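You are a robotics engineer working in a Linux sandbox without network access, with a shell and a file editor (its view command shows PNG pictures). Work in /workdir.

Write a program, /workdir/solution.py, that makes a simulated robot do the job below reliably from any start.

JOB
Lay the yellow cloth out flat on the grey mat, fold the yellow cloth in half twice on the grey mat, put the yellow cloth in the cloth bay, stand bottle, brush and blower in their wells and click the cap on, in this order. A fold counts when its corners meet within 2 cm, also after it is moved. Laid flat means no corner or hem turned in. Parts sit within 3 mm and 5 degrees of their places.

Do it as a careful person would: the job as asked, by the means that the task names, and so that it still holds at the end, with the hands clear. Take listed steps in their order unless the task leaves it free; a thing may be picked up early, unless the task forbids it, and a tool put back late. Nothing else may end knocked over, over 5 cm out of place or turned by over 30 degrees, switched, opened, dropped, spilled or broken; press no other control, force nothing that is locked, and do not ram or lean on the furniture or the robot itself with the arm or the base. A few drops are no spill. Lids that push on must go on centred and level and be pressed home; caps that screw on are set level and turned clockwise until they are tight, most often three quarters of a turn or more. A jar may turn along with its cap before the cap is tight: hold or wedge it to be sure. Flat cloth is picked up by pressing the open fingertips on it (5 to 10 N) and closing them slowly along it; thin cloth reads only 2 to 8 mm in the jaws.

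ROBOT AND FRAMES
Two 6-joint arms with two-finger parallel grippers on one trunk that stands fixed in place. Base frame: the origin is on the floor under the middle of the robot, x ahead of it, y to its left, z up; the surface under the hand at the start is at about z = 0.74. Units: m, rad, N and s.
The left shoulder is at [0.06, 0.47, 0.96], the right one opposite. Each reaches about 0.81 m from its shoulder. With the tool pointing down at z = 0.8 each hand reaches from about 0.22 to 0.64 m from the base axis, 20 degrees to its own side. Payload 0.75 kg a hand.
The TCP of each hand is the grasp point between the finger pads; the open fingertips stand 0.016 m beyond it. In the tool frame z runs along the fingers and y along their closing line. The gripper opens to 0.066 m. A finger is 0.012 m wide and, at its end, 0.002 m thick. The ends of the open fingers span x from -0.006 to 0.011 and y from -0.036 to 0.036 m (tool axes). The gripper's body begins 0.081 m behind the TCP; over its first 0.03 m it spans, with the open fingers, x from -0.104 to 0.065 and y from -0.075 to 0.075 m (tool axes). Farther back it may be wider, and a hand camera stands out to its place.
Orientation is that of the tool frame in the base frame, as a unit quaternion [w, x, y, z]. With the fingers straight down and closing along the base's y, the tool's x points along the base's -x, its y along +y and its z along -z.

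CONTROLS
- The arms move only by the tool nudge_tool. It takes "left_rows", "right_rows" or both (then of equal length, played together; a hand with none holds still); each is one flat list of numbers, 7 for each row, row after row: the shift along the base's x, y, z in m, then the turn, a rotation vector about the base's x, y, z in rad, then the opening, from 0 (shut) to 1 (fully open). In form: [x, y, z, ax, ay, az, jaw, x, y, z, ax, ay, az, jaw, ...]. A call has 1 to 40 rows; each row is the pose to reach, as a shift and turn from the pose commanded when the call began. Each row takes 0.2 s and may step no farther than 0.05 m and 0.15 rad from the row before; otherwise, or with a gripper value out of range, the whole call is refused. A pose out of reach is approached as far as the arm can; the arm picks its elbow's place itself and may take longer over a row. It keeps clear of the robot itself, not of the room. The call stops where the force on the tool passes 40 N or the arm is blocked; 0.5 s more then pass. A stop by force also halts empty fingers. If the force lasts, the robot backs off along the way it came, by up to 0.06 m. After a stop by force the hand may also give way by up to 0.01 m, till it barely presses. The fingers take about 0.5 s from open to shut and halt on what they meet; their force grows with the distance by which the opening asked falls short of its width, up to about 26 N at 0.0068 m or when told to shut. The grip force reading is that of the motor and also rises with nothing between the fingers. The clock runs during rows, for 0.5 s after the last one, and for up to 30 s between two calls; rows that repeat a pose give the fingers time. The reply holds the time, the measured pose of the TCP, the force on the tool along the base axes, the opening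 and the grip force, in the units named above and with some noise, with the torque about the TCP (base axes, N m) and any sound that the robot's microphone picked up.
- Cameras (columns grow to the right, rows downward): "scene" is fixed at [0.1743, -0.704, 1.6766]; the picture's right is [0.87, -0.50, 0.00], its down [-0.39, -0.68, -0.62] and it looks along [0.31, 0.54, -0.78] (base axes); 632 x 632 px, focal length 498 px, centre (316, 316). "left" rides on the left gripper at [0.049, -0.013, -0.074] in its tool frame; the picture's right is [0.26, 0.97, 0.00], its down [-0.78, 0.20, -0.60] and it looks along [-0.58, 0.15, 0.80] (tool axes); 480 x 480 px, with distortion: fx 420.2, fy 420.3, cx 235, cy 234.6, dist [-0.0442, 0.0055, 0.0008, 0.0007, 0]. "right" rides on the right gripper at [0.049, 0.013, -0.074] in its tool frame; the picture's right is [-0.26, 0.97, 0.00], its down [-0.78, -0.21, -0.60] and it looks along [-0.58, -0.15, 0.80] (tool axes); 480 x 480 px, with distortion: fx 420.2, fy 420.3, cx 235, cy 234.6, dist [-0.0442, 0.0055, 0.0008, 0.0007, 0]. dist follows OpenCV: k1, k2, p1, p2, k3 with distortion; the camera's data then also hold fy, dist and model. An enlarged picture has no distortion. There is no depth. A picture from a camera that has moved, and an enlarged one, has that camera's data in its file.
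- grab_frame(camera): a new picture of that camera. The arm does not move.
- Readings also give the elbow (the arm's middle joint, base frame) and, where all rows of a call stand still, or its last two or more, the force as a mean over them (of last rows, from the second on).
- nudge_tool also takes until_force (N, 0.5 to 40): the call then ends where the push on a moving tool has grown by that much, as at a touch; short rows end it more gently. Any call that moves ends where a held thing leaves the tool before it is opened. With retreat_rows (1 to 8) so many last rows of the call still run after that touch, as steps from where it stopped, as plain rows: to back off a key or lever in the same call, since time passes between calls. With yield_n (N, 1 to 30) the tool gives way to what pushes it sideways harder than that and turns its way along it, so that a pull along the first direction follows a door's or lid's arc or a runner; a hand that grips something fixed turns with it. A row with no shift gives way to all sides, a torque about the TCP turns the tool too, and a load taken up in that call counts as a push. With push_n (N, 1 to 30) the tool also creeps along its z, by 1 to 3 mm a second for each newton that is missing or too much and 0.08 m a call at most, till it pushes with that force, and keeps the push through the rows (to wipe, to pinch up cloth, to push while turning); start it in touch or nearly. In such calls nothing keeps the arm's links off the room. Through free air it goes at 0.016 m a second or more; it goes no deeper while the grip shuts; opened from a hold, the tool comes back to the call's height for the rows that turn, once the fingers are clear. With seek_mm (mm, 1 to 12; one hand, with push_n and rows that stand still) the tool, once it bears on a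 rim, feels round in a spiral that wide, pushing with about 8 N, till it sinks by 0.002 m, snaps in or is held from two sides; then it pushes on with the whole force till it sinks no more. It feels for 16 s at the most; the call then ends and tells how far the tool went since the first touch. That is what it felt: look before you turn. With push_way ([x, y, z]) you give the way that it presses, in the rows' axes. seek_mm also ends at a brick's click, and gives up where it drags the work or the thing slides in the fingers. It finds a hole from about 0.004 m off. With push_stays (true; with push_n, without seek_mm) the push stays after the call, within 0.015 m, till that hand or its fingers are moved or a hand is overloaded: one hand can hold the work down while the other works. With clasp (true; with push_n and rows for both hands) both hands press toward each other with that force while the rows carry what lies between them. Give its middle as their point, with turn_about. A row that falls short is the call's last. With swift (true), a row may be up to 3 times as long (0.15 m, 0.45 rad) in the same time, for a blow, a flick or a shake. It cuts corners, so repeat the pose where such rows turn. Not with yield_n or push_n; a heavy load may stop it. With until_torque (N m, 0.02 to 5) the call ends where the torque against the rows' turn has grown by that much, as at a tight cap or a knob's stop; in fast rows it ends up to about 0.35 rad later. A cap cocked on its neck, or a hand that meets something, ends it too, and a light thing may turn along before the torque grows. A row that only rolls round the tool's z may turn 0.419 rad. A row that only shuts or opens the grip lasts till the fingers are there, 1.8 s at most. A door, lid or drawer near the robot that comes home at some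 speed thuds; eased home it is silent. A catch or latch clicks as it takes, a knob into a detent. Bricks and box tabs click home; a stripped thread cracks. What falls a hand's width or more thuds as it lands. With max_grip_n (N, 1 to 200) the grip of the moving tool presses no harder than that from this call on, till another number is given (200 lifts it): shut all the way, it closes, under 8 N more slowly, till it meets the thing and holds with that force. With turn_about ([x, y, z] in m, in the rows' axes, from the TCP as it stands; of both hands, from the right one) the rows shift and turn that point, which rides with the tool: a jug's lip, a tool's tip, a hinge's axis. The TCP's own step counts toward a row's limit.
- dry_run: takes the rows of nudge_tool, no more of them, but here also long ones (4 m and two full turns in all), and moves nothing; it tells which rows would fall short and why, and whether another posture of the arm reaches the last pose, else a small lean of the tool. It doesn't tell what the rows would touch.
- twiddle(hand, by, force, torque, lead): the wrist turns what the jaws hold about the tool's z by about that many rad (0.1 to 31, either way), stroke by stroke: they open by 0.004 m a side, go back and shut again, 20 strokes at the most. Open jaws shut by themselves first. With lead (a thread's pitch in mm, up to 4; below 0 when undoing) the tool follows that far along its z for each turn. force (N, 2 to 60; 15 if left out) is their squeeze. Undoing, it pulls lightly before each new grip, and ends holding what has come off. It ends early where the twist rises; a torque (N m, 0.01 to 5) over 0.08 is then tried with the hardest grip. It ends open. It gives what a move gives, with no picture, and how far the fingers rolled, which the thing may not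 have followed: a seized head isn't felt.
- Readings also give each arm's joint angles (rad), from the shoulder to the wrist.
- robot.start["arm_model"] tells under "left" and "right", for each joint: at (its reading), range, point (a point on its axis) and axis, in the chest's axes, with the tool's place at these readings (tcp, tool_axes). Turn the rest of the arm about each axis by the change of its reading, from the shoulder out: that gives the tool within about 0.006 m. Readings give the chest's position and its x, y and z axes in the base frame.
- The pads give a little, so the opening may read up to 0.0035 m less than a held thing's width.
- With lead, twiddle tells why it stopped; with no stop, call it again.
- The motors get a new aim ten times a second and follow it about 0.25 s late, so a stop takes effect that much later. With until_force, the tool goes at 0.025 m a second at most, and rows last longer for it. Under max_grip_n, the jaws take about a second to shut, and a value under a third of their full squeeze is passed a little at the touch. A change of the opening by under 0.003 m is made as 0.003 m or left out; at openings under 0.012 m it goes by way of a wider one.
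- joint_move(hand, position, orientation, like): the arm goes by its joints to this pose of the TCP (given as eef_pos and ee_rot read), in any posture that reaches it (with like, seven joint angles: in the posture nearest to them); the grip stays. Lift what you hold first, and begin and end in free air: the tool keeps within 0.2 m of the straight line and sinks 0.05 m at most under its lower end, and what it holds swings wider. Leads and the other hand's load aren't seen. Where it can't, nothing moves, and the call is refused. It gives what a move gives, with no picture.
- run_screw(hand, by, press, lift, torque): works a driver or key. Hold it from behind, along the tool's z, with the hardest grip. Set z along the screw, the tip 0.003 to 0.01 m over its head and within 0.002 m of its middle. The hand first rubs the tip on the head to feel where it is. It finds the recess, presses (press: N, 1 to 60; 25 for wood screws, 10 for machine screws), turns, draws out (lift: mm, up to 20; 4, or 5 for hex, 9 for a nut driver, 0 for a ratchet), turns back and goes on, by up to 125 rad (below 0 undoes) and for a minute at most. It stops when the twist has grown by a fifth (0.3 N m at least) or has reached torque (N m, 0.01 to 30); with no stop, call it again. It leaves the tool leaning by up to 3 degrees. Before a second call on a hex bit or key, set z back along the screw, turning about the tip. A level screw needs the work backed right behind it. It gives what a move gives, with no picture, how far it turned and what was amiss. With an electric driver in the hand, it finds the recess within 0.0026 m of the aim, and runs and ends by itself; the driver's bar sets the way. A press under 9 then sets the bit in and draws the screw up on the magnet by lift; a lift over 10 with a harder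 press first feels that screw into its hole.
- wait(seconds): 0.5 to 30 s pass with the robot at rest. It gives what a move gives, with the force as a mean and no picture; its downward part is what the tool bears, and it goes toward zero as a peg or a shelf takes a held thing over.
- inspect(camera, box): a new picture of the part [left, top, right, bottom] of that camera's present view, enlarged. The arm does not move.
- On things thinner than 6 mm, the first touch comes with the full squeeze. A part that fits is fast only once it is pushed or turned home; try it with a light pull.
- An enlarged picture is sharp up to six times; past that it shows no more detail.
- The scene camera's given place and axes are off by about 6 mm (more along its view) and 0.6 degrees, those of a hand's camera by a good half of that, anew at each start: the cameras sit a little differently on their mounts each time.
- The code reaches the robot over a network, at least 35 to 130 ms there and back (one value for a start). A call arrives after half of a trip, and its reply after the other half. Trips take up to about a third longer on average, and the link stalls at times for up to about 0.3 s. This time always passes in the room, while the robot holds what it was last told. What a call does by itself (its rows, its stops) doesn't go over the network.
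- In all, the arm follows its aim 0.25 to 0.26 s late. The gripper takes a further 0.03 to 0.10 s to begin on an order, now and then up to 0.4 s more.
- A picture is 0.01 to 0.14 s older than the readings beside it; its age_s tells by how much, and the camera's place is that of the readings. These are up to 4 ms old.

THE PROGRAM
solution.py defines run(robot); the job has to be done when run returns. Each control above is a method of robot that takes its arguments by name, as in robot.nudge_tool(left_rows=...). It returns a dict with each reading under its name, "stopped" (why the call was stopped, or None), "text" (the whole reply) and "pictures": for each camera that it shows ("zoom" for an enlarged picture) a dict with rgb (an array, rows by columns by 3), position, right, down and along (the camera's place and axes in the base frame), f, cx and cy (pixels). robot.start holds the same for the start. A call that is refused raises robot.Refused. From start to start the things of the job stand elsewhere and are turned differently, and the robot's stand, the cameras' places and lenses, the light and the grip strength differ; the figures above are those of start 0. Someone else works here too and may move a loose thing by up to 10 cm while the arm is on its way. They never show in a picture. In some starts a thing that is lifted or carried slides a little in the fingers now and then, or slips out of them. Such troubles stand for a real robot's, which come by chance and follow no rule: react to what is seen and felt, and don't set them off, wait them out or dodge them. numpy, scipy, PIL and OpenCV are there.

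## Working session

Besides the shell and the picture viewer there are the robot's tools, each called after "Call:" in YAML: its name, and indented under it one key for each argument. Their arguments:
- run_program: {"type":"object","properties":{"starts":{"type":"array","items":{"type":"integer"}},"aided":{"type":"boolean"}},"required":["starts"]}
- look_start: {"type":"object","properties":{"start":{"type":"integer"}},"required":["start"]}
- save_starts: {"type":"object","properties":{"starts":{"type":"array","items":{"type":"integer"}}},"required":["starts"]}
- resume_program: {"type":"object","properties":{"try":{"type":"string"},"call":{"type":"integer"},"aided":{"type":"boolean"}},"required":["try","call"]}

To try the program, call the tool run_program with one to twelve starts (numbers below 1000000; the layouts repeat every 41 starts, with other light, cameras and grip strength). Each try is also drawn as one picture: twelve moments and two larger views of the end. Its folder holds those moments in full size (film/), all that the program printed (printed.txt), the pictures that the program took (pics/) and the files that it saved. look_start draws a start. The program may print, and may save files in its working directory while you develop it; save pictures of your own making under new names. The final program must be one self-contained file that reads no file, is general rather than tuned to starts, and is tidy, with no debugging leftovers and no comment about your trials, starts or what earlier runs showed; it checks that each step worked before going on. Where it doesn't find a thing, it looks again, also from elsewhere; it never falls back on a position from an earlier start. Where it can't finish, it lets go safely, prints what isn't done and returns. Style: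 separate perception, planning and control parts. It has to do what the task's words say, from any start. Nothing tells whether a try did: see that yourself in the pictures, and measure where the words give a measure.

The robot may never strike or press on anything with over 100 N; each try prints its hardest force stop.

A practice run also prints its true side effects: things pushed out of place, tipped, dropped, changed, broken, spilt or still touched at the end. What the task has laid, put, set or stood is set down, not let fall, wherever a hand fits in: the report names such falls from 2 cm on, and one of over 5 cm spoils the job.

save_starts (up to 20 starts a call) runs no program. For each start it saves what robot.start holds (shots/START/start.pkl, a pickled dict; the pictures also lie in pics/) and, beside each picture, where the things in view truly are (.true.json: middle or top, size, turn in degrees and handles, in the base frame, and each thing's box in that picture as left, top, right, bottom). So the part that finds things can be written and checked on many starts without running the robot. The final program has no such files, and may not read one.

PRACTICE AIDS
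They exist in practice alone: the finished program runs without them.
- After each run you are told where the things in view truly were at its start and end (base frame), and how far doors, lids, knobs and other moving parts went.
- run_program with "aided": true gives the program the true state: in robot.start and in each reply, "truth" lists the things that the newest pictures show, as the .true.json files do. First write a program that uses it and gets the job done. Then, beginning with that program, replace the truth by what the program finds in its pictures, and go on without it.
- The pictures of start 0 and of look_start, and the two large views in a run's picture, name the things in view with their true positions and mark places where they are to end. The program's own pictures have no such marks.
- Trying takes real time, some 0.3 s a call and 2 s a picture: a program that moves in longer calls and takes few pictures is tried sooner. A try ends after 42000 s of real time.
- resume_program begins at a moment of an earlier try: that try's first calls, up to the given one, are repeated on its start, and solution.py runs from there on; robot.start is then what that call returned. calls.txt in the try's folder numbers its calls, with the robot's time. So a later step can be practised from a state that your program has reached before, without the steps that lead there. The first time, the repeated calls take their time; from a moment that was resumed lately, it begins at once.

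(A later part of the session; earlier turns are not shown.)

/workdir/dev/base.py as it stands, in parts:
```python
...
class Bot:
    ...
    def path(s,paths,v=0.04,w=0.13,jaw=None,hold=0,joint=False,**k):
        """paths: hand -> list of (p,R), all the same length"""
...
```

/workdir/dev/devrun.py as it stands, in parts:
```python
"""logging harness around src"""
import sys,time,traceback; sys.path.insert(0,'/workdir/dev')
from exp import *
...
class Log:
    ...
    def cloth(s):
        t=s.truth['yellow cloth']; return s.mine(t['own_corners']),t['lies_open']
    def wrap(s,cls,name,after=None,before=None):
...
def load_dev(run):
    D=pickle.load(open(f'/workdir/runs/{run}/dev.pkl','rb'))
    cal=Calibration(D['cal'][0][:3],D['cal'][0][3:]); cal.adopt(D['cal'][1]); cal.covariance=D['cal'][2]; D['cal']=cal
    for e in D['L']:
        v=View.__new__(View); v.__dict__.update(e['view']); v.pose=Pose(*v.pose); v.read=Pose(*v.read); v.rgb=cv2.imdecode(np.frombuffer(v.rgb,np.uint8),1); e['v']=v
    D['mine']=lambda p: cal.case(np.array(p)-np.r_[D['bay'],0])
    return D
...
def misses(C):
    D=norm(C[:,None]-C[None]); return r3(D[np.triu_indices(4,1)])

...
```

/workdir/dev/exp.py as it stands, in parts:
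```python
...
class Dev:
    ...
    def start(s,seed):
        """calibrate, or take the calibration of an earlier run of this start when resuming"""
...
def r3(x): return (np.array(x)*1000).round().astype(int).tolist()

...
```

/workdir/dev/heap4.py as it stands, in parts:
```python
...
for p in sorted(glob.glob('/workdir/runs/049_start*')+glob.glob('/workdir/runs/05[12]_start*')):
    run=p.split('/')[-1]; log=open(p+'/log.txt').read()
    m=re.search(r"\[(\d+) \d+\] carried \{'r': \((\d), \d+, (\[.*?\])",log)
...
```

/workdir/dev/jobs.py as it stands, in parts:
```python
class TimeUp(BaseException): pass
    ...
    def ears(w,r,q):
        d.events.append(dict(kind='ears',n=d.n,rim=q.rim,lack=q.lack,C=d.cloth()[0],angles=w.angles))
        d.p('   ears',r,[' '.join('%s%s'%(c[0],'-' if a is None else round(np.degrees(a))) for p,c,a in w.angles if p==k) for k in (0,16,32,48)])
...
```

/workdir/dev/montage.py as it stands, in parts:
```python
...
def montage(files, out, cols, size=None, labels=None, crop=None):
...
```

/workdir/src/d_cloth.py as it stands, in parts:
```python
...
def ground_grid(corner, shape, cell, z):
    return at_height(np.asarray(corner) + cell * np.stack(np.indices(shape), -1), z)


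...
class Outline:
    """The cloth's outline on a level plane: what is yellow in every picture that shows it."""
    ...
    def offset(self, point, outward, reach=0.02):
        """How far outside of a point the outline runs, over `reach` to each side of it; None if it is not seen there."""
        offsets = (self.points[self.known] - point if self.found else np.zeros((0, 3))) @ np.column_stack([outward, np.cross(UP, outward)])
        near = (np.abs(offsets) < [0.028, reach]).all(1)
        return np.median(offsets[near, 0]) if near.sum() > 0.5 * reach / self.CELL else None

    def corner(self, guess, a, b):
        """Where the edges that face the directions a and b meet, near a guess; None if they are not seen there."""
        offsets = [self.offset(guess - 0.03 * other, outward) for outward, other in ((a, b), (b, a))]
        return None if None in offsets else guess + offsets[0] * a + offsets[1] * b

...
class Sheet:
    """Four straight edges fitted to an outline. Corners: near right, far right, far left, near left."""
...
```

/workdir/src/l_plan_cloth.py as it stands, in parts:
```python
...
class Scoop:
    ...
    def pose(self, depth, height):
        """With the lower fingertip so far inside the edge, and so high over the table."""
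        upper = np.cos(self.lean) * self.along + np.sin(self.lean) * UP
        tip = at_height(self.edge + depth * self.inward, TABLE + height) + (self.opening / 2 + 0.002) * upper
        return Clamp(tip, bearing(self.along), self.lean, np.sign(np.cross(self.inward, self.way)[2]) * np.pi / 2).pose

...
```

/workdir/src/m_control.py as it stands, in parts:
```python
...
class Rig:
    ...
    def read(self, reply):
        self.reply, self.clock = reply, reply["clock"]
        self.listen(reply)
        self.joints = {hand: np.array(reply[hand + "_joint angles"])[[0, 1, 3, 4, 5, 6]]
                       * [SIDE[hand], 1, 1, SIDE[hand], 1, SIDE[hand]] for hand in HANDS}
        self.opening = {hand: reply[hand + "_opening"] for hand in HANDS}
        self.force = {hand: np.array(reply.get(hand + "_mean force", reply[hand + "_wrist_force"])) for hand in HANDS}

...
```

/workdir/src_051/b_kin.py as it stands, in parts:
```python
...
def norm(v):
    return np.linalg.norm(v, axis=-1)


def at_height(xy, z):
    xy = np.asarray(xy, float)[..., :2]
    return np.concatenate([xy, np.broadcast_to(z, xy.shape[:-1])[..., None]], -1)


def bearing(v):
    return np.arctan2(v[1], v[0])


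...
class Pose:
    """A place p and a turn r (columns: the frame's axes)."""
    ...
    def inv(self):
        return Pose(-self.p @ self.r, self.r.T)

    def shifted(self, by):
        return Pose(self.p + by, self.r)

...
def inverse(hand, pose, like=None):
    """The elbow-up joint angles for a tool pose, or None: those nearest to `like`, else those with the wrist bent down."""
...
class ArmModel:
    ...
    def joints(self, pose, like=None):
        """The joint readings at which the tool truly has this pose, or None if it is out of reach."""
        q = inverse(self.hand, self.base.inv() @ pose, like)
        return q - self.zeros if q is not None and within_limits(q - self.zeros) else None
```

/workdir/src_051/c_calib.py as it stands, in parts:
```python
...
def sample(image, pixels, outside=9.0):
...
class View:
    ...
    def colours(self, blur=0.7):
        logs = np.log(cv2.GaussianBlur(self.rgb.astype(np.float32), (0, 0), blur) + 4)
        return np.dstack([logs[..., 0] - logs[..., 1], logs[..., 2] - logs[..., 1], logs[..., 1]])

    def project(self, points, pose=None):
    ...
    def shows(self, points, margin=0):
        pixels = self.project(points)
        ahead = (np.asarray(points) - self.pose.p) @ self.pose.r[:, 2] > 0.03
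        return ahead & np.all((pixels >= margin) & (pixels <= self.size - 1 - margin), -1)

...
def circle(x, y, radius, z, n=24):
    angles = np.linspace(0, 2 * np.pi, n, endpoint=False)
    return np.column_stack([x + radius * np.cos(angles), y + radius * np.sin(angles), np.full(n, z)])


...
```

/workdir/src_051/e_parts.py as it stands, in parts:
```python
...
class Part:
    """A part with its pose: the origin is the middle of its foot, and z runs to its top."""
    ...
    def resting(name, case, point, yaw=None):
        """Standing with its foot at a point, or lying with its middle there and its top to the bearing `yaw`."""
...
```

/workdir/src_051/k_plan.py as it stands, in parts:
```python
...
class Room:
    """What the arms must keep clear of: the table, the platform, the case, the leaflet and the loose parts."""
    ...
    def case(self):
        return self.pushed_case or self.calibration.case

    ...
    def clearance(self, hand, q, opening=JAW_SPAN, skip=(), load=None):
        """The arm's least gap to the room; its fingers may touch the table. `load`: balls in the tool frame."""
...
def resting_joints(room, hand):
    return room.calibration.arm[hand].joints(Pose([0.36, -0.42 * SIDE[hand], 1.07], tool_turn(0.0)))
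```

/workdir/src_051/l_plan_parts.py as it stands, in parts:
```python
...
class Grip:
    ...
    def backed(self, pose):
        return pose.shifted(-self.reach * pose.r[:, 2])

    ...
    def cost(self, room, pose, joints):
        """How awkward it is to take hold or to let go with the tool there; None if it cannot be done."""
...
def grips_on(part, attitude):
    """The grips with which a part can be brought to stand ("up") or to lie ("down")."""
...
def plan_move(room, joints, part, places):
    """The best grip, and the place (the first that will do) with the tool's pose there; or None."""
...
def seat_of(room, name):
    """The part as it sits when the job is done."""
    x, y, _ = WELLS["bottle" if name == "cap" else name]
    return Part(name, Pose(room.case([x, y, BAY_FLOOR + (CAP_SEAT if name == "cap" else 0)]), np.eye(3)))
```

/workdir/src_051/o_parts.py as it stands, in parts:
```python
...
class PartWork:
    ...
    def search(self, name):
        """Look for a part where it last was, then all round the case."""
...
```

View /tmp/a.png

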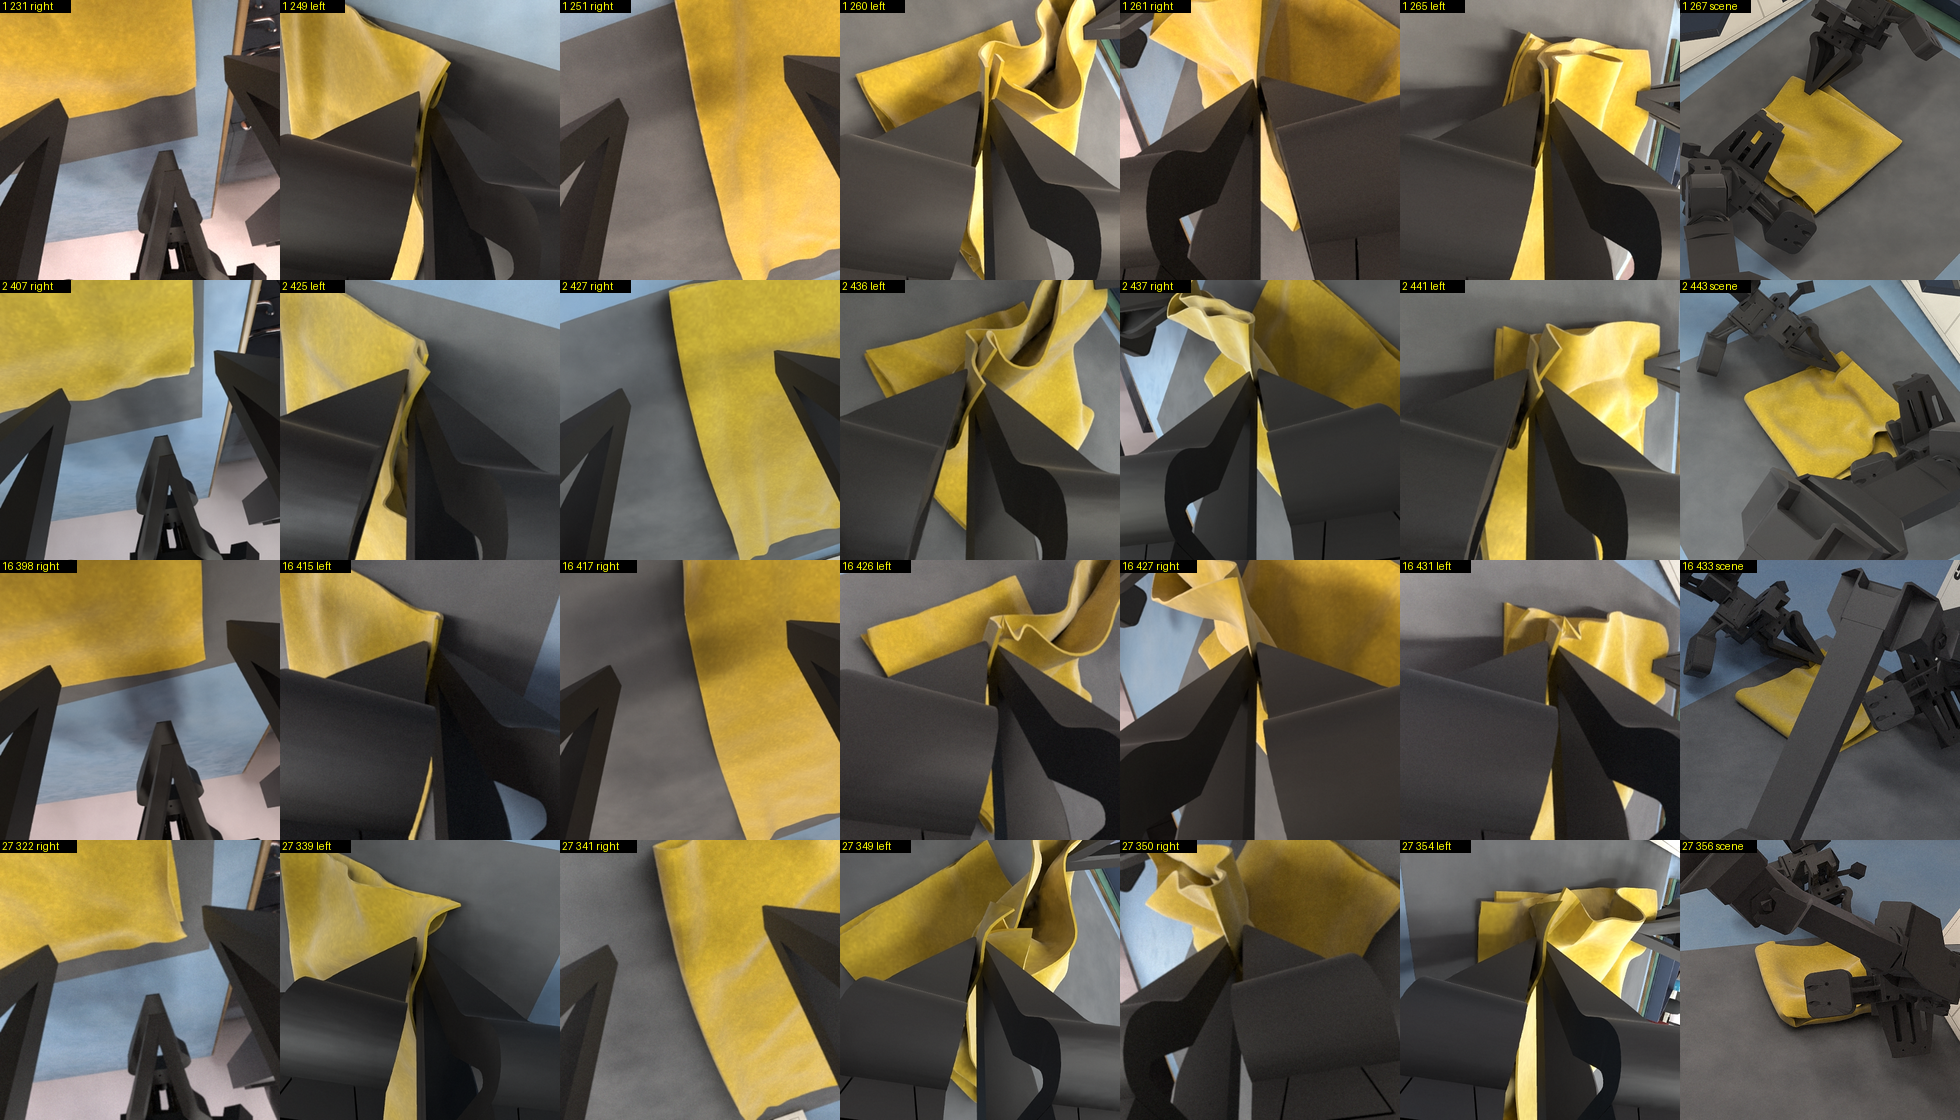

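```bash
cd /workdir/dev; cat > late.py <<'E'
import sys,re; sys.path.insert(0,'/workdir/dev')
from devrun import *
R=[]
for p in sorted(glob.glob('/workdir/runs/05[1-9]_start*')):
    run=p.split('/')[-1]; log=open(p+'/log.txt').read()
    if 'F2 max' not in log or not os.path.exists(p+'/dev.pkl'): continue
    D=load_dev(run); cal=D['cal']
    for m in re.finditer(r"\[(\d+) \d+\] late far",log):
        n=int(m[1]); tail=log[m.start():]
        f2=re.search(r"f2 (\{.*\})",tail); F2=re.search(r"F2 max (\d+) near-far (\[.*?\])",tail)
        if not f2 or not F2: continue
        v=eval(f2[1]); 
        ev=[e for e in D['events'] if e['kind']=='fold' and e['stage']==1 and e['n']<n][-1]
        o=Outline.__new__(Outline); o.points,o.known,o.found=ev['points'],ev['known'],True
        sh=Sheet(o); way,ac=sh.ahead,sh.across; M=np.column_stack([way,ac])
        goal=o.corner(sh.corners[2],way,ac); goal=sh.corners[2] if goal is None else goal
        e=[e for e in D['L'] if e['v'].camera=='left' and e['n']<n][-1]; er=[e for e in D['L'] if e['n']==n][0]
        K=D['mine'](e['truth']['yellow cloth']['own_corners']); far=K[ev['far']].mean(0)
        g=goal-(v['back']/1000+.008)*way
        out=[]
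        for z in (.004,):
            c=Outline([e['v']],cal,TABLE+z)
            a=c.corner(g,way,ac)
            offs=[c.offset(g-.022*way,ac,.016),o.offset(goal-.022*way,ac,.016),c.offset(g-.03*ac,way,.02),o.offset(goal-.03*ac,way,.02)]
            out.append((None if a is None else r3((a-far)@M),[None if x is None else r3(x) for x in offs]))
        print(run.replace('start',''),'goal0-far0',r3((goal-ev['C'][ev['far']].mean(0))@M),'guess-far',r3((g-far)@M),'seen-far',*out,'z',r3(K[ev['far'],2]-TABLE),'F2',F2[1],F2[2])
E
python late.py | sed 's/, /,/g'
```

```text
052_0 goal0-far0 [6,5] guess-far [-1,7] seen-far (None,[None,-2,1,1]) z [5,12] F2 18 [4,8,6]
052_1 goal0-far0 [6,5] guess-far [1,9] seen-far (None,[None,0,-1,0]) z [10,10] F2 25 [0,17,6]
052_16 goal0-far0 [8,1] guess-far [-2,7] seen-far (None,[None,0,4,0]) z [5,17] F2 18 [2,3,9]
052_2 goal0-far0 [3,6] guess-far [-6,18] seen-far (None,[None,-1,4,1]) z [5,7] F2 30 [3,24,6]
052_27 goal0-far0 [7,5] guess-far [4,2] seen-far (None,[None,0,-6,0]) z [1,5] F2 27 [7,-4,11]
052_29 goal0-far0 [4,5] guess-far [-3,13] seen-far (None,[None,-1,2,0]) z [5,7] F2 24 [-6,16,9]
052_3 goal0-far0 [6,6] guess-far [-5,13] seen-far (None,[None,-1,7,1]) z [10,8] F2 23 [0,15,8]
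052_33 goal0-far0 [5,4] guess-far [-4,7] seen-far (None,[None,0,3,0]) z [8,9] F2 12 [-1,8,3]
052_7 goal0-far0 [4,2] guess-far [-16,8] seen-far (None,[None,0,12,0]) z [6,7] F2 38 [-26,-11,9]
052_9 goal0-far0 [10,4] guess-far [-2,9] seen-far (None,[None,0,2,0]) z [5,7] F2 19 [-5,13,3]
```

```bash
cd /workdir/dev; cat > late2.py <<'E'
import sys,re; sys.path.insert(0,'/workdir/dev')
from devrun import *
T=[];N=[]
for p in sorted(glob.glob('/workdir/runs/052_start*')):
    run=p.split('/')[-1]; log=open(p+'/log.txt').read()
    if 'F2 max' not in log: continue
    D=load_dev(run); cal=D['cal']
    m=re.search(r"\[(\d+) \d+\] late far",log); n=int(m[1])
    ev=[e for e in D['events'] if e['kind']=='fold' and e['stage']==1 and e['n']<n][-1]
    e=[e for e in D['L'] if e['v'].camera=='left' and e['n']<n][-1]
    K=D['mine'](e['truth']['yellow cloth']['own_corners']); far=K[ev['far']].mean(0)
    V=e['v']; g=ground_grid(far[:2]-.07,(350,350),.0004,TABLE+.005); img=sample(V.rgb,V.project(g),0)[::-1,::-1].copy()
    px=lambda x:tuple(int(a) for a in (349-(x[:2]-far[:2]+.07)/.0004)[::-1])
    c=Outline([V],cal,TABLE+.005)
    for x,k in zip(c.points,c.known): cv2.circle(img,px(x),1,(255,0,0) if k else (0,0,255),-1)
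    for x in K[ev['far']]: cv2.circle(img,px(x),3,(0,255,0),-1)
    T.append(img); N.append(run+' cam %s'%r3(V.pose.p-far))
montage(T,'/tmp/a.png',5,350,N)
E
python late2.py; grep -n "def robot_mask" -A22 ../src/c_calib.py
```

```text
361:def robot_mask(view, arms):
362-    """Pixels that the robot itself may cover."""
363-    mask = np.zeros(view.size[::-1], np.uint8)
364-    for hand in HANDS:
365-        if hand == view.camera:
366-            tool = view.pose @ arms[hand].mount.inv()
367-            inward = np.array([0, (JAW_SPAN - view.opening[hand]) / 2 + 0.001, 0])
368-            hull = np.vstack([FINGER + [0, 0, 0.002], [[0.035, 0.036, -0.05], [0.035, 0.08, -0.06],
369-                                                       [-0.03, 0.037, -0.06], [-0.03, 0.08, -0.06]]]) - inward
370-            for side in (1, -1):
371-                points = hull * [1, side, 1]
372-                pairs = np.linspace(points[:, None], points[None], 8).reshape(-1, 3)
373-                pairs = tool(pairs)[(tool(pairs) - view.pose.p) @ view.pose.r[:, 2] > 0.01]
374-                fill(mask, cv2.convexHull(view.project(pairs).astype(np.float32))[:, 0], 1)
375-            mask = cv2.dilate(mask, np.ones((5, 5), np.uint8))
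376-            continue
377-        for centre, radius in zip(*robot_balls(arms[hand], view.joints[hand])):
378-            depth = (centre - view.pose.p) @ view.pose.r[:, 2]
379-            if depth > 0.05:
380-                pixel = tuple(int(v) for v in np.clip(view.project(centre), -5000, 5000))
381-                cv2.circle(mask, pixel, int(1.1 * radius * view.focal[0] / depth) + 2, 1, -1)
382-    return mask > 0
383-
```

View /tmp/a.png

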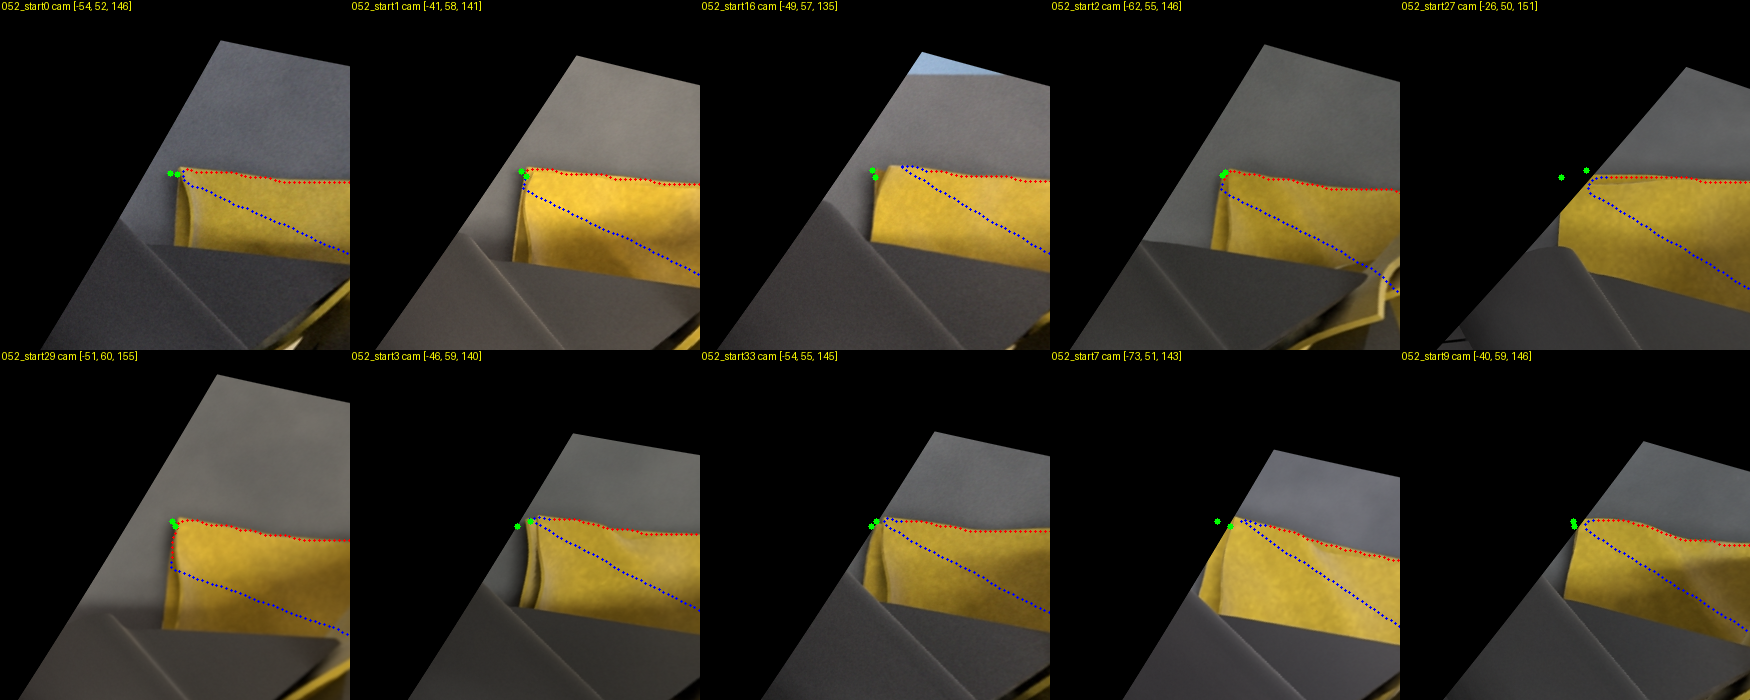

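```bash
cd /workdir/dev; cat > late.py <<'E'
import sys,re; sys.path.insert(0,'/workdir/dev')
from devrun import *
def extreme(V,point,way,ac,z=.005):
    a,b=np.meshgrid(np.arange(-.03,.02,.001),np.arange(-.03,.03,.001))
    g=at_height(point+a[...,None]*way+b[...,None]*ac,TABLE+z); col=sample(V.colours(),V.project(g)); y=(col[...,1]<-.36)&(col[...,0]>-.08)&(col[...,0]<.45)&V.shows(g,2)
    y=ndimage.binary_opening(y)
    if y.sum()<30: return None
    edge=np.array([b[y[:,k],k].max() for k in range(y.shape[1]) if y[:,k].any()])
    return np.percentile(edge,80)
R=[]
for p in sorted(glob.glob('/workdir/runs/05[2-9]_start*')):
    run=p.split('/')[-1]; log=open(p+'/log.txt').read()
    if 'F2 max' not in log or not os.path.exists(p+'/dev.pkl'): continue
    D=load_dev(run); cal=D['cal']
    for m in re.finditer(r"\[(\d+) \d+\] late far",log):
        n=int(m[1]); tail=log[m.start():]
        f2=re.search(r"f2 (\{.*\})",tail); F2=re.search(r"F2 max (\d+) near-far (\[.*?\])",tail)
        if not f2 or not F2: continue
        v=eval(f2[1]); 
        ev=[e for e in D['events'] if e['kind']=='fold' and e['stage']==1 and e['n']<n][-1]
        o=Outline.__new__(Outline); o.points,o.known,o.found=ev['points'],ev['known'],True
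        sh=Sheet(o); way,ac=sh.ahead,sh.across; M=np.column_stack([way,ac])
        goal=o.corner(sh.corners[2],way,ac); goal=sh.corners[2] if goal is None else goal
        g=goal-(v['back']/1000+.008)*way; out=[]
        for e in [[e for e in D['L'] if e['v'].camera=='left' and e['n']<n][-1],[e for e in D['L'] if e['v'].camera=='left' and e['n']>n][0]]:
            K=D['mine'](e['truth']['yellow cloth']['own_corners']); far=K[ev['far']].mean(0)
            x=extreme(e['v'],g,way,ac); out+=[x*1000,((g-far)@ac+x)*1000]
        fin=eval(F2[2]); R.append(out+[fin[1],v['first'][1],v['tail'][1]])
        print(run.replace('start',''),'guess-far',r3((g-far)@M),'late shift %.0f err %.0f down shift %.0f err %.0f'%tuple(out),'F2',F2[1],F2[2],'first',v['first'],'tail',v['tail'])
R=np.array([r for r in R if r[4]>-10]); print(R.mean(0).round(1),R.std(0).round(1))
for w in (0,.5,1):
  for k in (0,2): x=R[:,4]+R[:,k]+w*R[:,5]; print(w,k,x.mean().round(1),x.std().round(1),x.round())
E
python late.py | sed 's/, /,/g'
```

```text
052_0 guess-far [1,4] late shift -7 err -0 down shift -3 err 1 F2 18 [4,8,6] first [-1,2,0] tail [-24,18]
052_1 guess-far [-1,12] late shift -6 err 3 down shift -8 err 4 F2 25 [0,17,6] first [0,3,0] tail [-24,17]
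052_16 guess-far [-2,6] late shift -7 err 0 down shift -4 err 2 F2 18 [2,3,9] first [1,11,0] tail [-23,19]
052_2 guess-far [-3,14] late shift -13 err 5 down shift -11 err 3 F2 30 [3,24,6] first [-1,-2,0] tail [-23,20]
052_27 guess-far [3,3] late shift 4 err 6 down shift 4 err 7 F2 27 [7,-4,11] first [2,8,0] tail [-24,21]
052_29 guess-far [-3,12] late shift -9 err 3 down shift -7 err 5 F2 24 [-6,16,9] first [0,1,0] tail [-23,19]
052_3 guess-far [-6,13] late shift -13 err 0 down shift -16 err -3 F2 23 [0,15,8] first [-1,0,0] tail [-21,24]
052_33 guess-far [-3,5] late shift -2 err 4 down shift 0 err 5 F2 12 [-1,8,3] first [0,5,0] tail [-27,21]
052_7 guess-far [-22,12] late shift 0 err 8 down shift 0 err 12 F2 38 [-26,-11,9] first [-3,1,0] tail [-26,24]
052_9 guess-far [-2,9] late shift -6 err 3 down shift -5 err 4 F2 19 [-5,13,3] first [0,4,0] tail [-22,20]
[-6.6  2.8 -5.5  3.2 11.1  3.6 19.9] [5.  2.1 5.6 2.8 7.9 3.8 1.9]
0 0 4.5 4.8 [ 1. 11. -4. 11.  0.  7.  2.  6.  7.]
0 2 5.6 4.8 [ 5.  9. -1. 13.  0.  9. -1.  8.  8.]
0.5 0 6.3 3.8 [ 2. 13.  2. 10.  4.  7.  2.  8.  9.]
0.5 2 7.4 4.0 [ 6. 11.  5. 12.  4. 10. -1. 11. 10.]
1 0 8.1 3.6 [ 3. 14.  7.  9.  8.  8.  2. 11. 11.]
1 2 9.1 4.0 [ 7. 12. 10. 11.  8. 10. -1. 13. 12.]
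```

```bash
cd /workdir/dev; cat > stow.py <<'E'
import sys,re; sys.path.insert(0,'/workdir/dev')
from devrun import *
for p in sorted(glob.glob('/workdir/runs/%s_start*'%sys.argv[1])):
    run=p.split('/')[-1]; log=open(p+'/log.txt').read()
    if 'BAY max' not in log or not os.path.exists(p+'/dev.pkl'): continue
    D=load_dev(run)
    for m in re.finditer(r"\[(\d+) \d+\] BAY max (\d+)",log):
        n=int(m[1]); ev=[e for e in D['events'] if e['kind']=='fold' and e['stage']==2 and e['n']<n][-1]; eb=[e for e in D['events'] if e['kind']=='outline' and e['n']<=n][-1]
        s=run.replace('start','')
        for e in (ev,eb):
            o=Outline.__new__(Outline); o.points,o.known,o.found=e['points'],e['known'],True
            sh=Sheet(o); R=np.array([sh.ahead,sh.across,UP]).T; K=e['C']; m0=K[ev['far']].mean(0); m0[2]=K[:,2].min()
            s+=' | %d yaw %d far %s near %s'%(max(misses(K)),np.degrees(bearing(sh.ahead)),r3((K[ev['far']]-m0)@R),r3((K[ev['near']]-m0)@R))
        print(s.replace(', ',','))
E
python stow.py 052; python stow.py 051;  python stow.py 049; grep -h "BAY\|bay" ../runs/04[78]_start*/printed.txt | cut -c1-150 | head
```

```text
052_16 | 18 yaw -4 far [[1,0,0],[-1,0,9]] near [[9,-2,16],[-6,8,12]] | 26 yaw 2 far [[-2,5,0],[2,-5,3]] near [[19,-6,12],[22,-4,1]]
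052_33 | 12 yaw 16 far [[-1,1,1],[1,-1,2]] near [[0,6,8],[-2,10,0]] | 60 yaw 3 far [[-8,-1,29],[8,1,22]] near [[32,-37,8],[36,-32,0]]
052_7 | 38 yaw -7 far [[0,3,0],[0,-3,1]] near [[-16,-14,18],[-37,-9,0]] | 35 yaw 0 far [[-1,4,0],[1,-4,1]] near [[-14,-13,17],[-34,-9,1]]
052_9 | 19 yaw -1 far [[-2,1,0],[2,-1,2]] near [[-4,10,6],[-7,16,1]] | 18 yaw 1 far [[-1,1,1],[1,-1,2]] near [[-7,14,6],[-4,14,0]]
```

```bash
cd /workdir; grep -h "FLAT" runs/05[12]_start*/printed.txt | cut -c1-120 | sed 's/, /,/g'; python dev/story.py 052_7:0:330 052_2:150:530 | cut -c1-260
```

```text
[276] FLAT after 208 0.98 sides [315,312,314,313] skew 1.3 z [4,1,1,5] at [456,-88] 148
[325] FLAT after 254 0.98 sides [312,314,314,314] skew 0.9 z [1,10,1,5] at [445,-85] 182
[231] FLAT after 198 0.97 sides [308,311,313,315] skew -0.1 z [3,9,5,5] at [440,-63] 127
[346] FLAT after 282 0.98 sides [316,317,312,311] skew 1.1 z [1,5,6,3] at [432,-138] 213
[285] FLAT after 188 0.98 sides [318,318,314,309] skew 1.0 z [3,1,1,8] at [454,-129] 165
[376] FLAT after 263 0.99 sides [310,317,312,311] skew -0.2 z [1,1,3,6] at [466,-93] 221
[290] FLAT after 224 0.97 sides [313,315,313,307] skew 0.5 z [1,3,2,4] at [461,-141] 175
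[314] FLAT after 248 1.0 sides [303,301,317,317] skew 2.4 z [2,2,1,1] at [418,-58] 182
[313] FLAT after 262 0.98 sides [300,311,315,309] skew 1.6 z [4,1,9,1] at [396,-58] 158
[292] FLAT after 195 0.99 sides [316,317,312,315] skew 0.6 z [1,8,7,6] at [460,-97] 207
[762] FLAT after 350 0.99 sides [316,311,317,314] skew 0.5 z [3,2,4,4] at [441,-101] 526
[301] FLAT after 207 0.98 sides [312,311,317,315] skew 1.0 z [1,7,1,3] at [441,-100] 207
[535] FLAT after 444 0.99 sides [313,312,310,314] skew 0.3 z [7,12,6,3] at [385,-150] 374
[525] FLAT after 460 1.0 sides [313,314,309,317] skew -0.8 z [1,4,1,4] at [467,-97] 382
[455] FLAT after 342 0.98 sides [313,314,313,311] skew 0.1 z [5,6,4,17] at [422,-143] 297
[347] FLAT after 250 0.97 sides [315,314,312,313] skew 0.6 z [1,6,1,5] at [460,-142] 264
[254] FLAT after 186 0.99 sides [315,317,313,315] skew 0.9 z [2,3,1,10] at [466,-64] 173
[254] FLAT after 186 0.98 sides [317,317,312,313] skew 1.1 z [1,6,8,6] at [462,-88] 199
[316] FLAT after 252 1.0 sides [314,298,301,315] skew -2.0 z [1,5,19,4] at [504,-27] 246
[313] FLAT after 242 0.97 sides [309,317,313,312] skew -1.6 z [1,1,6,4] at [418,-69] 225
== 052_7:0:330
 69: A0.28 pinch l0@26/1.9
 94: A0.51 pinch r0@24/5.7
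 118: A0.56 pinch r0@22/2.7 l3@7/2.9 str 224 => lay FLIP
 160: A0.94 sk-15.9 z[1,5,12,1] sup0.72 q-1.7 [10,12,58,3] {0:10,16:12,32:58} T[7,10,117,2] E[] [l98 r93 s100,l86 s105,,] pinch l2@23/2.5 r1@23/2.5 => lay
 196: A0.97 sk-2.2 z[1,5,20,9] sup0.83 q-1.2 [9,6,1,8] {} T[5,9,15,5] E[] [l60 r74,l86 s99,r73 s86,l78 r78] => draw [81, 0]
 222: A1.00 sk-3.5 z[1,5,19,5] sup0.92 q-1.5 [3,4,4,3] {} T[4,6,23,1] E[32] [l72 r80 s81,l84 s101,r112 s138,l92] => draw [-56, 1]
 244: A1.00 sk-3.4 z[1,5,18,4] sup0.92 q-1.2 [2,1,7,2] {} T[3,4,22,3] E[32] [l86 r87,l85 s103,r119 s138,l98 r88] => draw [-19, 1]
 270: A1.00 sk-3.5 z[1,5,19,4] sup0.94 q-1.0 [4,3,7,3] {} T[5,4,25,3] E[32] [l93 r94,l86 s102,r127 s136,l94 r84] => draw [95, 6]
 296: A1.00 sk-3.4 z[1,4,19,5] sup0.90 q-1.2 [3,3,5,4] {} T[3,4,23,2] E[32] [l80 r81 s87,l84 s102,r114 s139,l95] => unskew -3.3
 316: A1.00 sk-2.0 z[1,5,19,4] sup0.90 q0.7 [5,2,6,3] {} T[2,3,24,1] E[32] [l83 r82 s91,l88 s103,r122 s131,l100]
== 052_2:150:530
=> lay FLIP
 168: A0.91 sk-5.7 z[1,37,5,1] sup0.72 q-1.8 [9,21,29,6] {0:9,16:21,32:29,22:30} T[6,64,83,3] E[] [r96 s106,,,] pinch l2@25/3.1 r1@23/3.1 => lay
 209: A0.95 sk-8.9 z[3,9,18,14] sup0.68 q-2.5 [5,2,31,16] {32:31,48:16} T[2,10,69,11] E[] [l116 r82 s68,l82 s103,,l87] => draw [34, 5]
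 229: A0.98 sk-9.7 z[1,5,10,10] sup0.82 q-1.0 [3,1,35,7] {32:35} T[1,5,73,2] E[] [l118 r82 s78,l91 s103,,l98] => draw [-41, -6]
 252: A0.99 sk-9.6 z[1,5,14,3] sup0.88 q-1.7 [2,3,34,3] {32:34} T[5,6,70,1] E[] [l109 r88 s83,l85 s103,,l95] => draw [48, 2]
 272: A1.00 sk-9.3 z[1,6,14,3] sup0.80 q-1.5 [2,1,34,3] {32:34} T[4,4,68,1] E[] [l116 r91 s86,l83 s106,,l98] pinch l2@19/2.3 r1@19/3.1 => lay FLIP
 310: A0.91 sk4.0 z[2,23,12,1] sup0.66 q1.0 [5,10,32,41] {16:10,32:32,48:41,20:27} T[3,31,90,68] E[] [r92 s95,l37 s117,,] pinch l3@17/3.1 r0@25/2.7 str 246 => lay
 350: A0.75 sk-2.6 z[12,6,2,4] sup0.43 q-0.8 [10,4,56,47] {0:10,32:56,48:47,40:75,57:43} T[4,5,66,47] pinch l2@20/2.7 r1@19/1.6 => lay FLIP
 394: A0.94 sk-1.5 z[-4,1,1,7] sup0.68 q0.8 [24,3,16,7] {0:24,32:16} T[8,2,12,4] E[32] [,l117 s95,r160 s145,l67] pinch l3@11/2.7 r0@17/3.5 => lay
 438: A0.97 sk-2.3 z[1,1,5,6] sup0.84 q0.7 [4,9,10,4] {16:9,32:10,25:10} T[1,7,27,2] E[] [l104 s81,l66 s30,r99 s112,l82] => draw [-35, -43]
 460: A1.00 sk-2.1 z[1,1,4,4] sup0.89 q0.0 [3,5,12,4] {32:12} T[2,3,19,2] E[] [l107 r93 s88,l104 s53,r103 s110,l94] => draw [35, 2]
 484: A1.00 sk-0.8 z[1,3,1,4] sup0.88 q0.2 [2,3,7,2] {} T[1,3,9,1] E[32] [l106 r93 s92,l115 s70,r111 s122,l98] => draw [-25, 0]
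 503: A1.01 sk-1.1 z[1,3,1,4] sup0.89 q-0.2 [2,0,4,3] {} T[2,3,8,1] E[16,32] [l109 r93 s99,l124 s76,r109 s126,l101] => draw [33, -1]
 525: A1.01 sk-0.8 z[1,4,1,4] sup0.88 q-0.5 [1,1,6,4] {} T[3,4,6,1] E[32] [l111 r102 s92,l116 s76,r112 s134,l98]
```

```bash
cd /workdir/dev; python - <<'E'
import sys,re; sys.path.insert(0,'/workdir/dev')
from devrun import *
D=load_dev('052_start7'); cal=D['cal']; room=Room(cal); room.leaflet,room.leaflet_half=Pose(*D['leaflet']),LEAFLET_HALF+.02
room.bay_filled=True
for n in WELLS: room.parts[n]=seat_of(room,n)
part=Part.resting('cap',cal.case,cal.case([-.144,.030,0]),None); room.parts['cap']=part
J={h:resting_joints(room,h) for h in HANDS}
print(r3(part.pose.p),part.upright)
for g in grips_on(part,'up')[::3]:
    q=cal.arm['right'].joints(g.pose); 
    print(g.cost(room,g.pose,J), q is not None and (np.round(q,2),r3(room.clearance('right',q,g.opening,('cap',)))),[cal.arm['right'].joints(o) is not None for o in (g.backed(g.pose),g.pose.shifted(CARRY*UP))])
print(plan_move(room,J,part,[seat_of(room,'cap')]))
E
grep -n "let go\|picked" ../runs/052_start7/log.txt | cut -c1-100; grep "JOINT_LOW" ../src/b_kin.py | head -2
```

```text
[329, -340, 748] True
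0.6362704900856477 (array([0.41, 0.32, 2.27, 0.05, 0.6 , 0.46]), 9) [True, True]
0.6220989167968675 (array([ 0.42,  0.32,  2.27,  0.05,  0.6 , -0.32]), 9) [True, True]
0.7062569590006302 (array([ 0.43,  0.31,  2.28,  0.05,  0.6 , -1.1 ]), 9) [True, True]
0.7961954067924175 (array([ 0.43,  0.31,  2.29,  0.05,  0.59, -1.88]), 8) [True, True]
1.6281109026400158 (array([ 0.42,  0.3 ,  2.3 ,  0.05,  0.59, -2.67]), 9) [True, True]
1.9301596366525642 (array([0.41, 0.3 , 2.3 , 0.05, 0.59, 2.82]), 9) [True, True]
0.8118055898153874 (array([0.41, 0.31, 2.29, 0.05, 0.59, 2.02]), 9) [True, True]
0.7217864101701108 (array([0.41, 0.31, 2.28, 0.05, 0.6 , 1.24]), 8) [True, True]
None
4:[29 52] picked bottle pitch 0.0 opening 0.03 14.1 held [2, 0, 49]
7:[38 64] let go bottle [-161, -199, 739]
111:[358 474] picked bottle pitch 0.0 opening 0.03 14.5 held [5, -1, 49]
117:[385 503] let go bottle [130, 63, 751]
121:[397 519] picked brush pitch 0.0 opening 0.0178 12.0 held [4, -1, 46]
126:[417 541] let go brush [128, 3, 751]
130:[430 558] picked blower pitch 0.0 opening 0.0328 5.7 held [5, 0, 46]
134:[443 574] let go blower [129, -55, 750]
JOINT_LOW = np.array([-2.9, -1.7, 0.33, -2.9, -1.75, -2.93])
    return q is not None and bool(np.all(q >= JOINT_LOW) and np.all(q <= JOINT_HIGH))
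```

```bash
cd /workdir/dev; python - <<'E'
import sys,re; sys.path.insert(0,'/workdir/dev')
from devrun import *
D=load_dev('052_start7'); cal=D['cal']; room=Room(cal); room.leaflet,room.leaflet_half=Pose(*D['leaflet']),LEAFLET_HALF+.02
room.bay_filled=True
for n in WELLS: room.parts[n]=seat_of(room,n)
J={h:resting_joints(room,h) for h in HANDS}
seat=seat_of(room,'cap'); print(r3(seat.pose.p),'leaflet',r3(room.leaflet.p),np.degrees(bearing(room.leaflet.r[:,0])))
for g in grips_on(seat,'up')[::3]:
    out=[]
    for o in (g.pose,g.backed(g.pose),g.pose.shifted(CARRY*UP)):
        q=inverse('right',cal.arm['right'].base.inv()@o); q2=cal.arm['right'].joints(o.shifted(.016*AHEAD))
        out.append((np.round(q,2)[[2,4,5]].tolist(),q2 is not None,r3(room.clearance('right',q-cal.arm['right'].zeros,g.opening,('cap',)))))
    print(g.cost(room,g.pose,J),out)
E
grep "JOINT_HIGH =" ../src/b_kin.py
```

```text
[601, -306, 831] leaflet [732, 28, 0] -7.565610624716128
None [([0.72, 1.47, 0.29], True, 5), ([0.63, 1.57, 0.29], False, 21), ([0.45, 1.72, 0.29], False, 57)]
None [([0.72, 1.47, -0.49], True, 5), ([0.63, 1.57, -0.49], False, 21), ([0.46, 1.72, -0.49], False, 57)]
None [([0.75, 1.45, -1.27], True, 5), ([0.67, 1.55, -1.27], True, 21), ([0.51, 1.69, -1.27], False, 57)]
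None [([0.79, 1.43, -2.06], True, 5), ([0.71, 1.54, -2.06], True, 21), ([0.57, 1.67, -2.06], False, 57)]
None [([0.81, 1.42, -2.85], True, 5), ([0.73, 1.52, -2.85], True, 21), ([0.6, 1.65, -2.85], False, 57)]
None [([0.81, 1.43, 2.64], True, 5), ([0.73, 1.53, 2.64], True, 21), ([0.59, 1.65, 2.64], False, 57)]
None [([0.78, 1.44, 1.85], True, 5), ([0.7, 1.54, 1.85], True, 21), ([0.55, 1.67, 1.86], False, 57)]
None [([0.74, 1.46, 1.07], True, 5), ([0.66, 1.56, 1.07], False, 21), ([0.49, 1.7, 1.07], False, 57)]
JOINT_HIGH = np.array([2.9, 1.17, 2.95, 2.9, 2.13, 2.93])
```

```bash
cd /workdir/dev; cat > ears.py <<'E'
import sys,re; sys.path.insert(0,'/workdir/dev')
from devrun import *
rows=[]
for p in sorted(glob.glob('/workdir/runs/05[2-9]_start*')):
    run=p.split('/')[-1]
    if not os.path.exists(p+'/dev.pkl'): continue
    D=pickle.load(open(p+'/dev.pkl','rb')); last=None
    for e in D['events']:
        if e['kind']=='outline': last=e
        if e['kind']!='ears': continue
        C=e['C']; K=C[np.argsort([bearing(c-C.mean(0)) for c in C])]
        for k in (0,16,32,48):
            if e['lack'][k]>=.012: continue
            i=norm((K-e['rim'][k])[:,:2]).argmin(); c=K[i]; short=np.mean([CLOTH_SIDE-norm((c-K[j%4])[:2]) for j in (i-1,i+1)])
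            A={cam[0]:np.degrees(a) for pl,cam,a in e['angles'] if pl==k and a is not None}
            rows.append((run.replace('start',''),e['n'],k,r3(norm((c-e['rim'][k])[:2])),r3(norm((last['points']-c)[:,:2]).min()),r3(c[2]-TABLE),r3(e['lack'][k]),{a:round(b) for a,b in A.items()}))
pickle.dump(rows,open('/tmp/ears.pkl','wb'))
print(len(rows),'run n place off inside z lack angles')
for r in sorted(rows,key=lambda r:-r[4]):
    if r[4]>=6 or r[5]>=14 or max(r[7].values(),default=0)>=120: print(*r)
E
python ears.py | sed "s/'//g; s/, /,/g; s/: //g"
```

```text
252 run n place off inside z lack angles
052_7 246 32 24 13 19 6 {r122,s131}
052_0 446 16 43 12 36 8 {l78}
052_2 284 32 27 12 5 10 {r99,s112}
052_7 147 32 23 12 19 4 {r112,s138}
052_7 223 32 23 12 19 5 {r114,s139}
052_7 199 32 25 11 19 7 {r127,s136}
052_7 172 32 22 10 18 7 {r119,s138}
052_2 209 16 31 8 23 10 {l37,s117}
052_7 123 0 5 8 1 9 {l60,r74}
052_7 199 0 5 8 1 4 {l93,r94}
052_0 422 48 4 7 12 9 {l94}
052_16 374 16 5 7 12 4 {l66,s68}
052_2 165 0 5 7 1 2 {l109,r88,s83}
052_27 248 48 5 7 18 11 {l126,s55}
052_7 123 32 15 7 20 1 {r73,s86}
052_0 159 48 2 6 8 8 {l77}
052_0 376 0 5 6 6 2 {l99,s64}
052_0 501 16 2 6 1 7 {l122,s99}
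052_1 138 0 9 6 2 9 {l62,r80}
052_1 138 48 6 6 10 11 {l72}
052_16 349 16 4 6 12 4 {l65,s61}
052_2 119 16 10 6 9 2 {l82,s103}
052_27 141 48 7 6 10 9 {r65,s58}
052_3 173 48 2 6 10 4 {l98,s71}
052_33 173 0 7 6 1 5 {l74,r81,s98}
052_33 199 0 7 6 1 4 {l92,r84,s99}
052_7 147 0 4 6 1 3 {l72,r80,s81}
052_7 223 0 3 6 1 3 {l80,r81,s87}
052_7 246 0 2 6 1 5 {l83,r82,s91}
052_16 212 48 18 5 26 9 {r108,s160}
052_16 233 48 17 5 26 8 {s162}
052_27 297 48 6 5 17 3 {r75,s57}
052_16 212 16 1 4 1 4 {l126,s39}
052_27 223 48 8 4 19 11 {r74,s52}
052_27 272 48 5 4 17 6 {r75,s57}
052_9 176 0 2 4 1 3 {l123,r90,s70}
052_1 183 32 2 3 1 5 {r124,s111}
052_16 140 16 9 3 1 11 {l150,s100}
052_16 233 16 1 3 1 4 {l134,s43}
052_2 358 32 8 3 1 4 {r109,s126}
052_27 171 32 15 3 14 10 {r58,s54}
052_27 248 32 4 3 4 1 {r110,s123}
052_27 297 32 3 3 4 1 {l90,s126}
052_9 94 0 7 3 1 9 {l123,r109,s98}
052_9 125 16 5 3 1 4 {l125,s119}
052_9 151 0 7 3 1 9 {l132,r84,s51}
052_9 176 16 4 3 1 5 {l124,s113}
052_9 200 0 2 3 1 4 {l123,r93,s70}
052_9 200 16 5 3 1 3 {l120,s113}
052_9 225 0 4 3 1 6 {l123,r94,s64}
052_16 256 16 4 2 1 6 {l124,s50}
052_16 256 48 17 2 26 11 {r115,s148}
052_2 334 32 9 2 1 7 {r111,s122}
052_16 349 48 3 1 4 4 {r123,s106}
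052_2 358 16 3 1 3 0 {l124,s76}
052_2 382 32 6 1 1 6 {r112,s134}
```

```bash
cd /workdir/dev; python - <<'E'
import sys,re; sys.path.insert(0,'/workdir/dev')
from devrun import *
T=[];N=[]
for run,n,k in (('052_start7',123,32),('052_start7',246,32),('052_start16',233,48),('052_start2',284,32),('052_start2',382,32),('052_start27',297,48)):
    D=load_dev(run); e=[e for e in D['events'] if e['kind']=='ears' and e['n']==n][0]; m=len(e['angles'])
    L=[x for x in D['L'] if x['n']<=n][-m:]; got=0
    for x,(pl,cam,a) in zip(L,e['angles']):
        if pl==k and got<2 and a is not None: T.append(x['v'].rgb); N.append('%s %d %s %.0f'%(run[9:],n,cam,np.degrees(a))); got+=1
montage(T,'/tmp/a.png',6,280,N)
E
```

```text
(no output)
```

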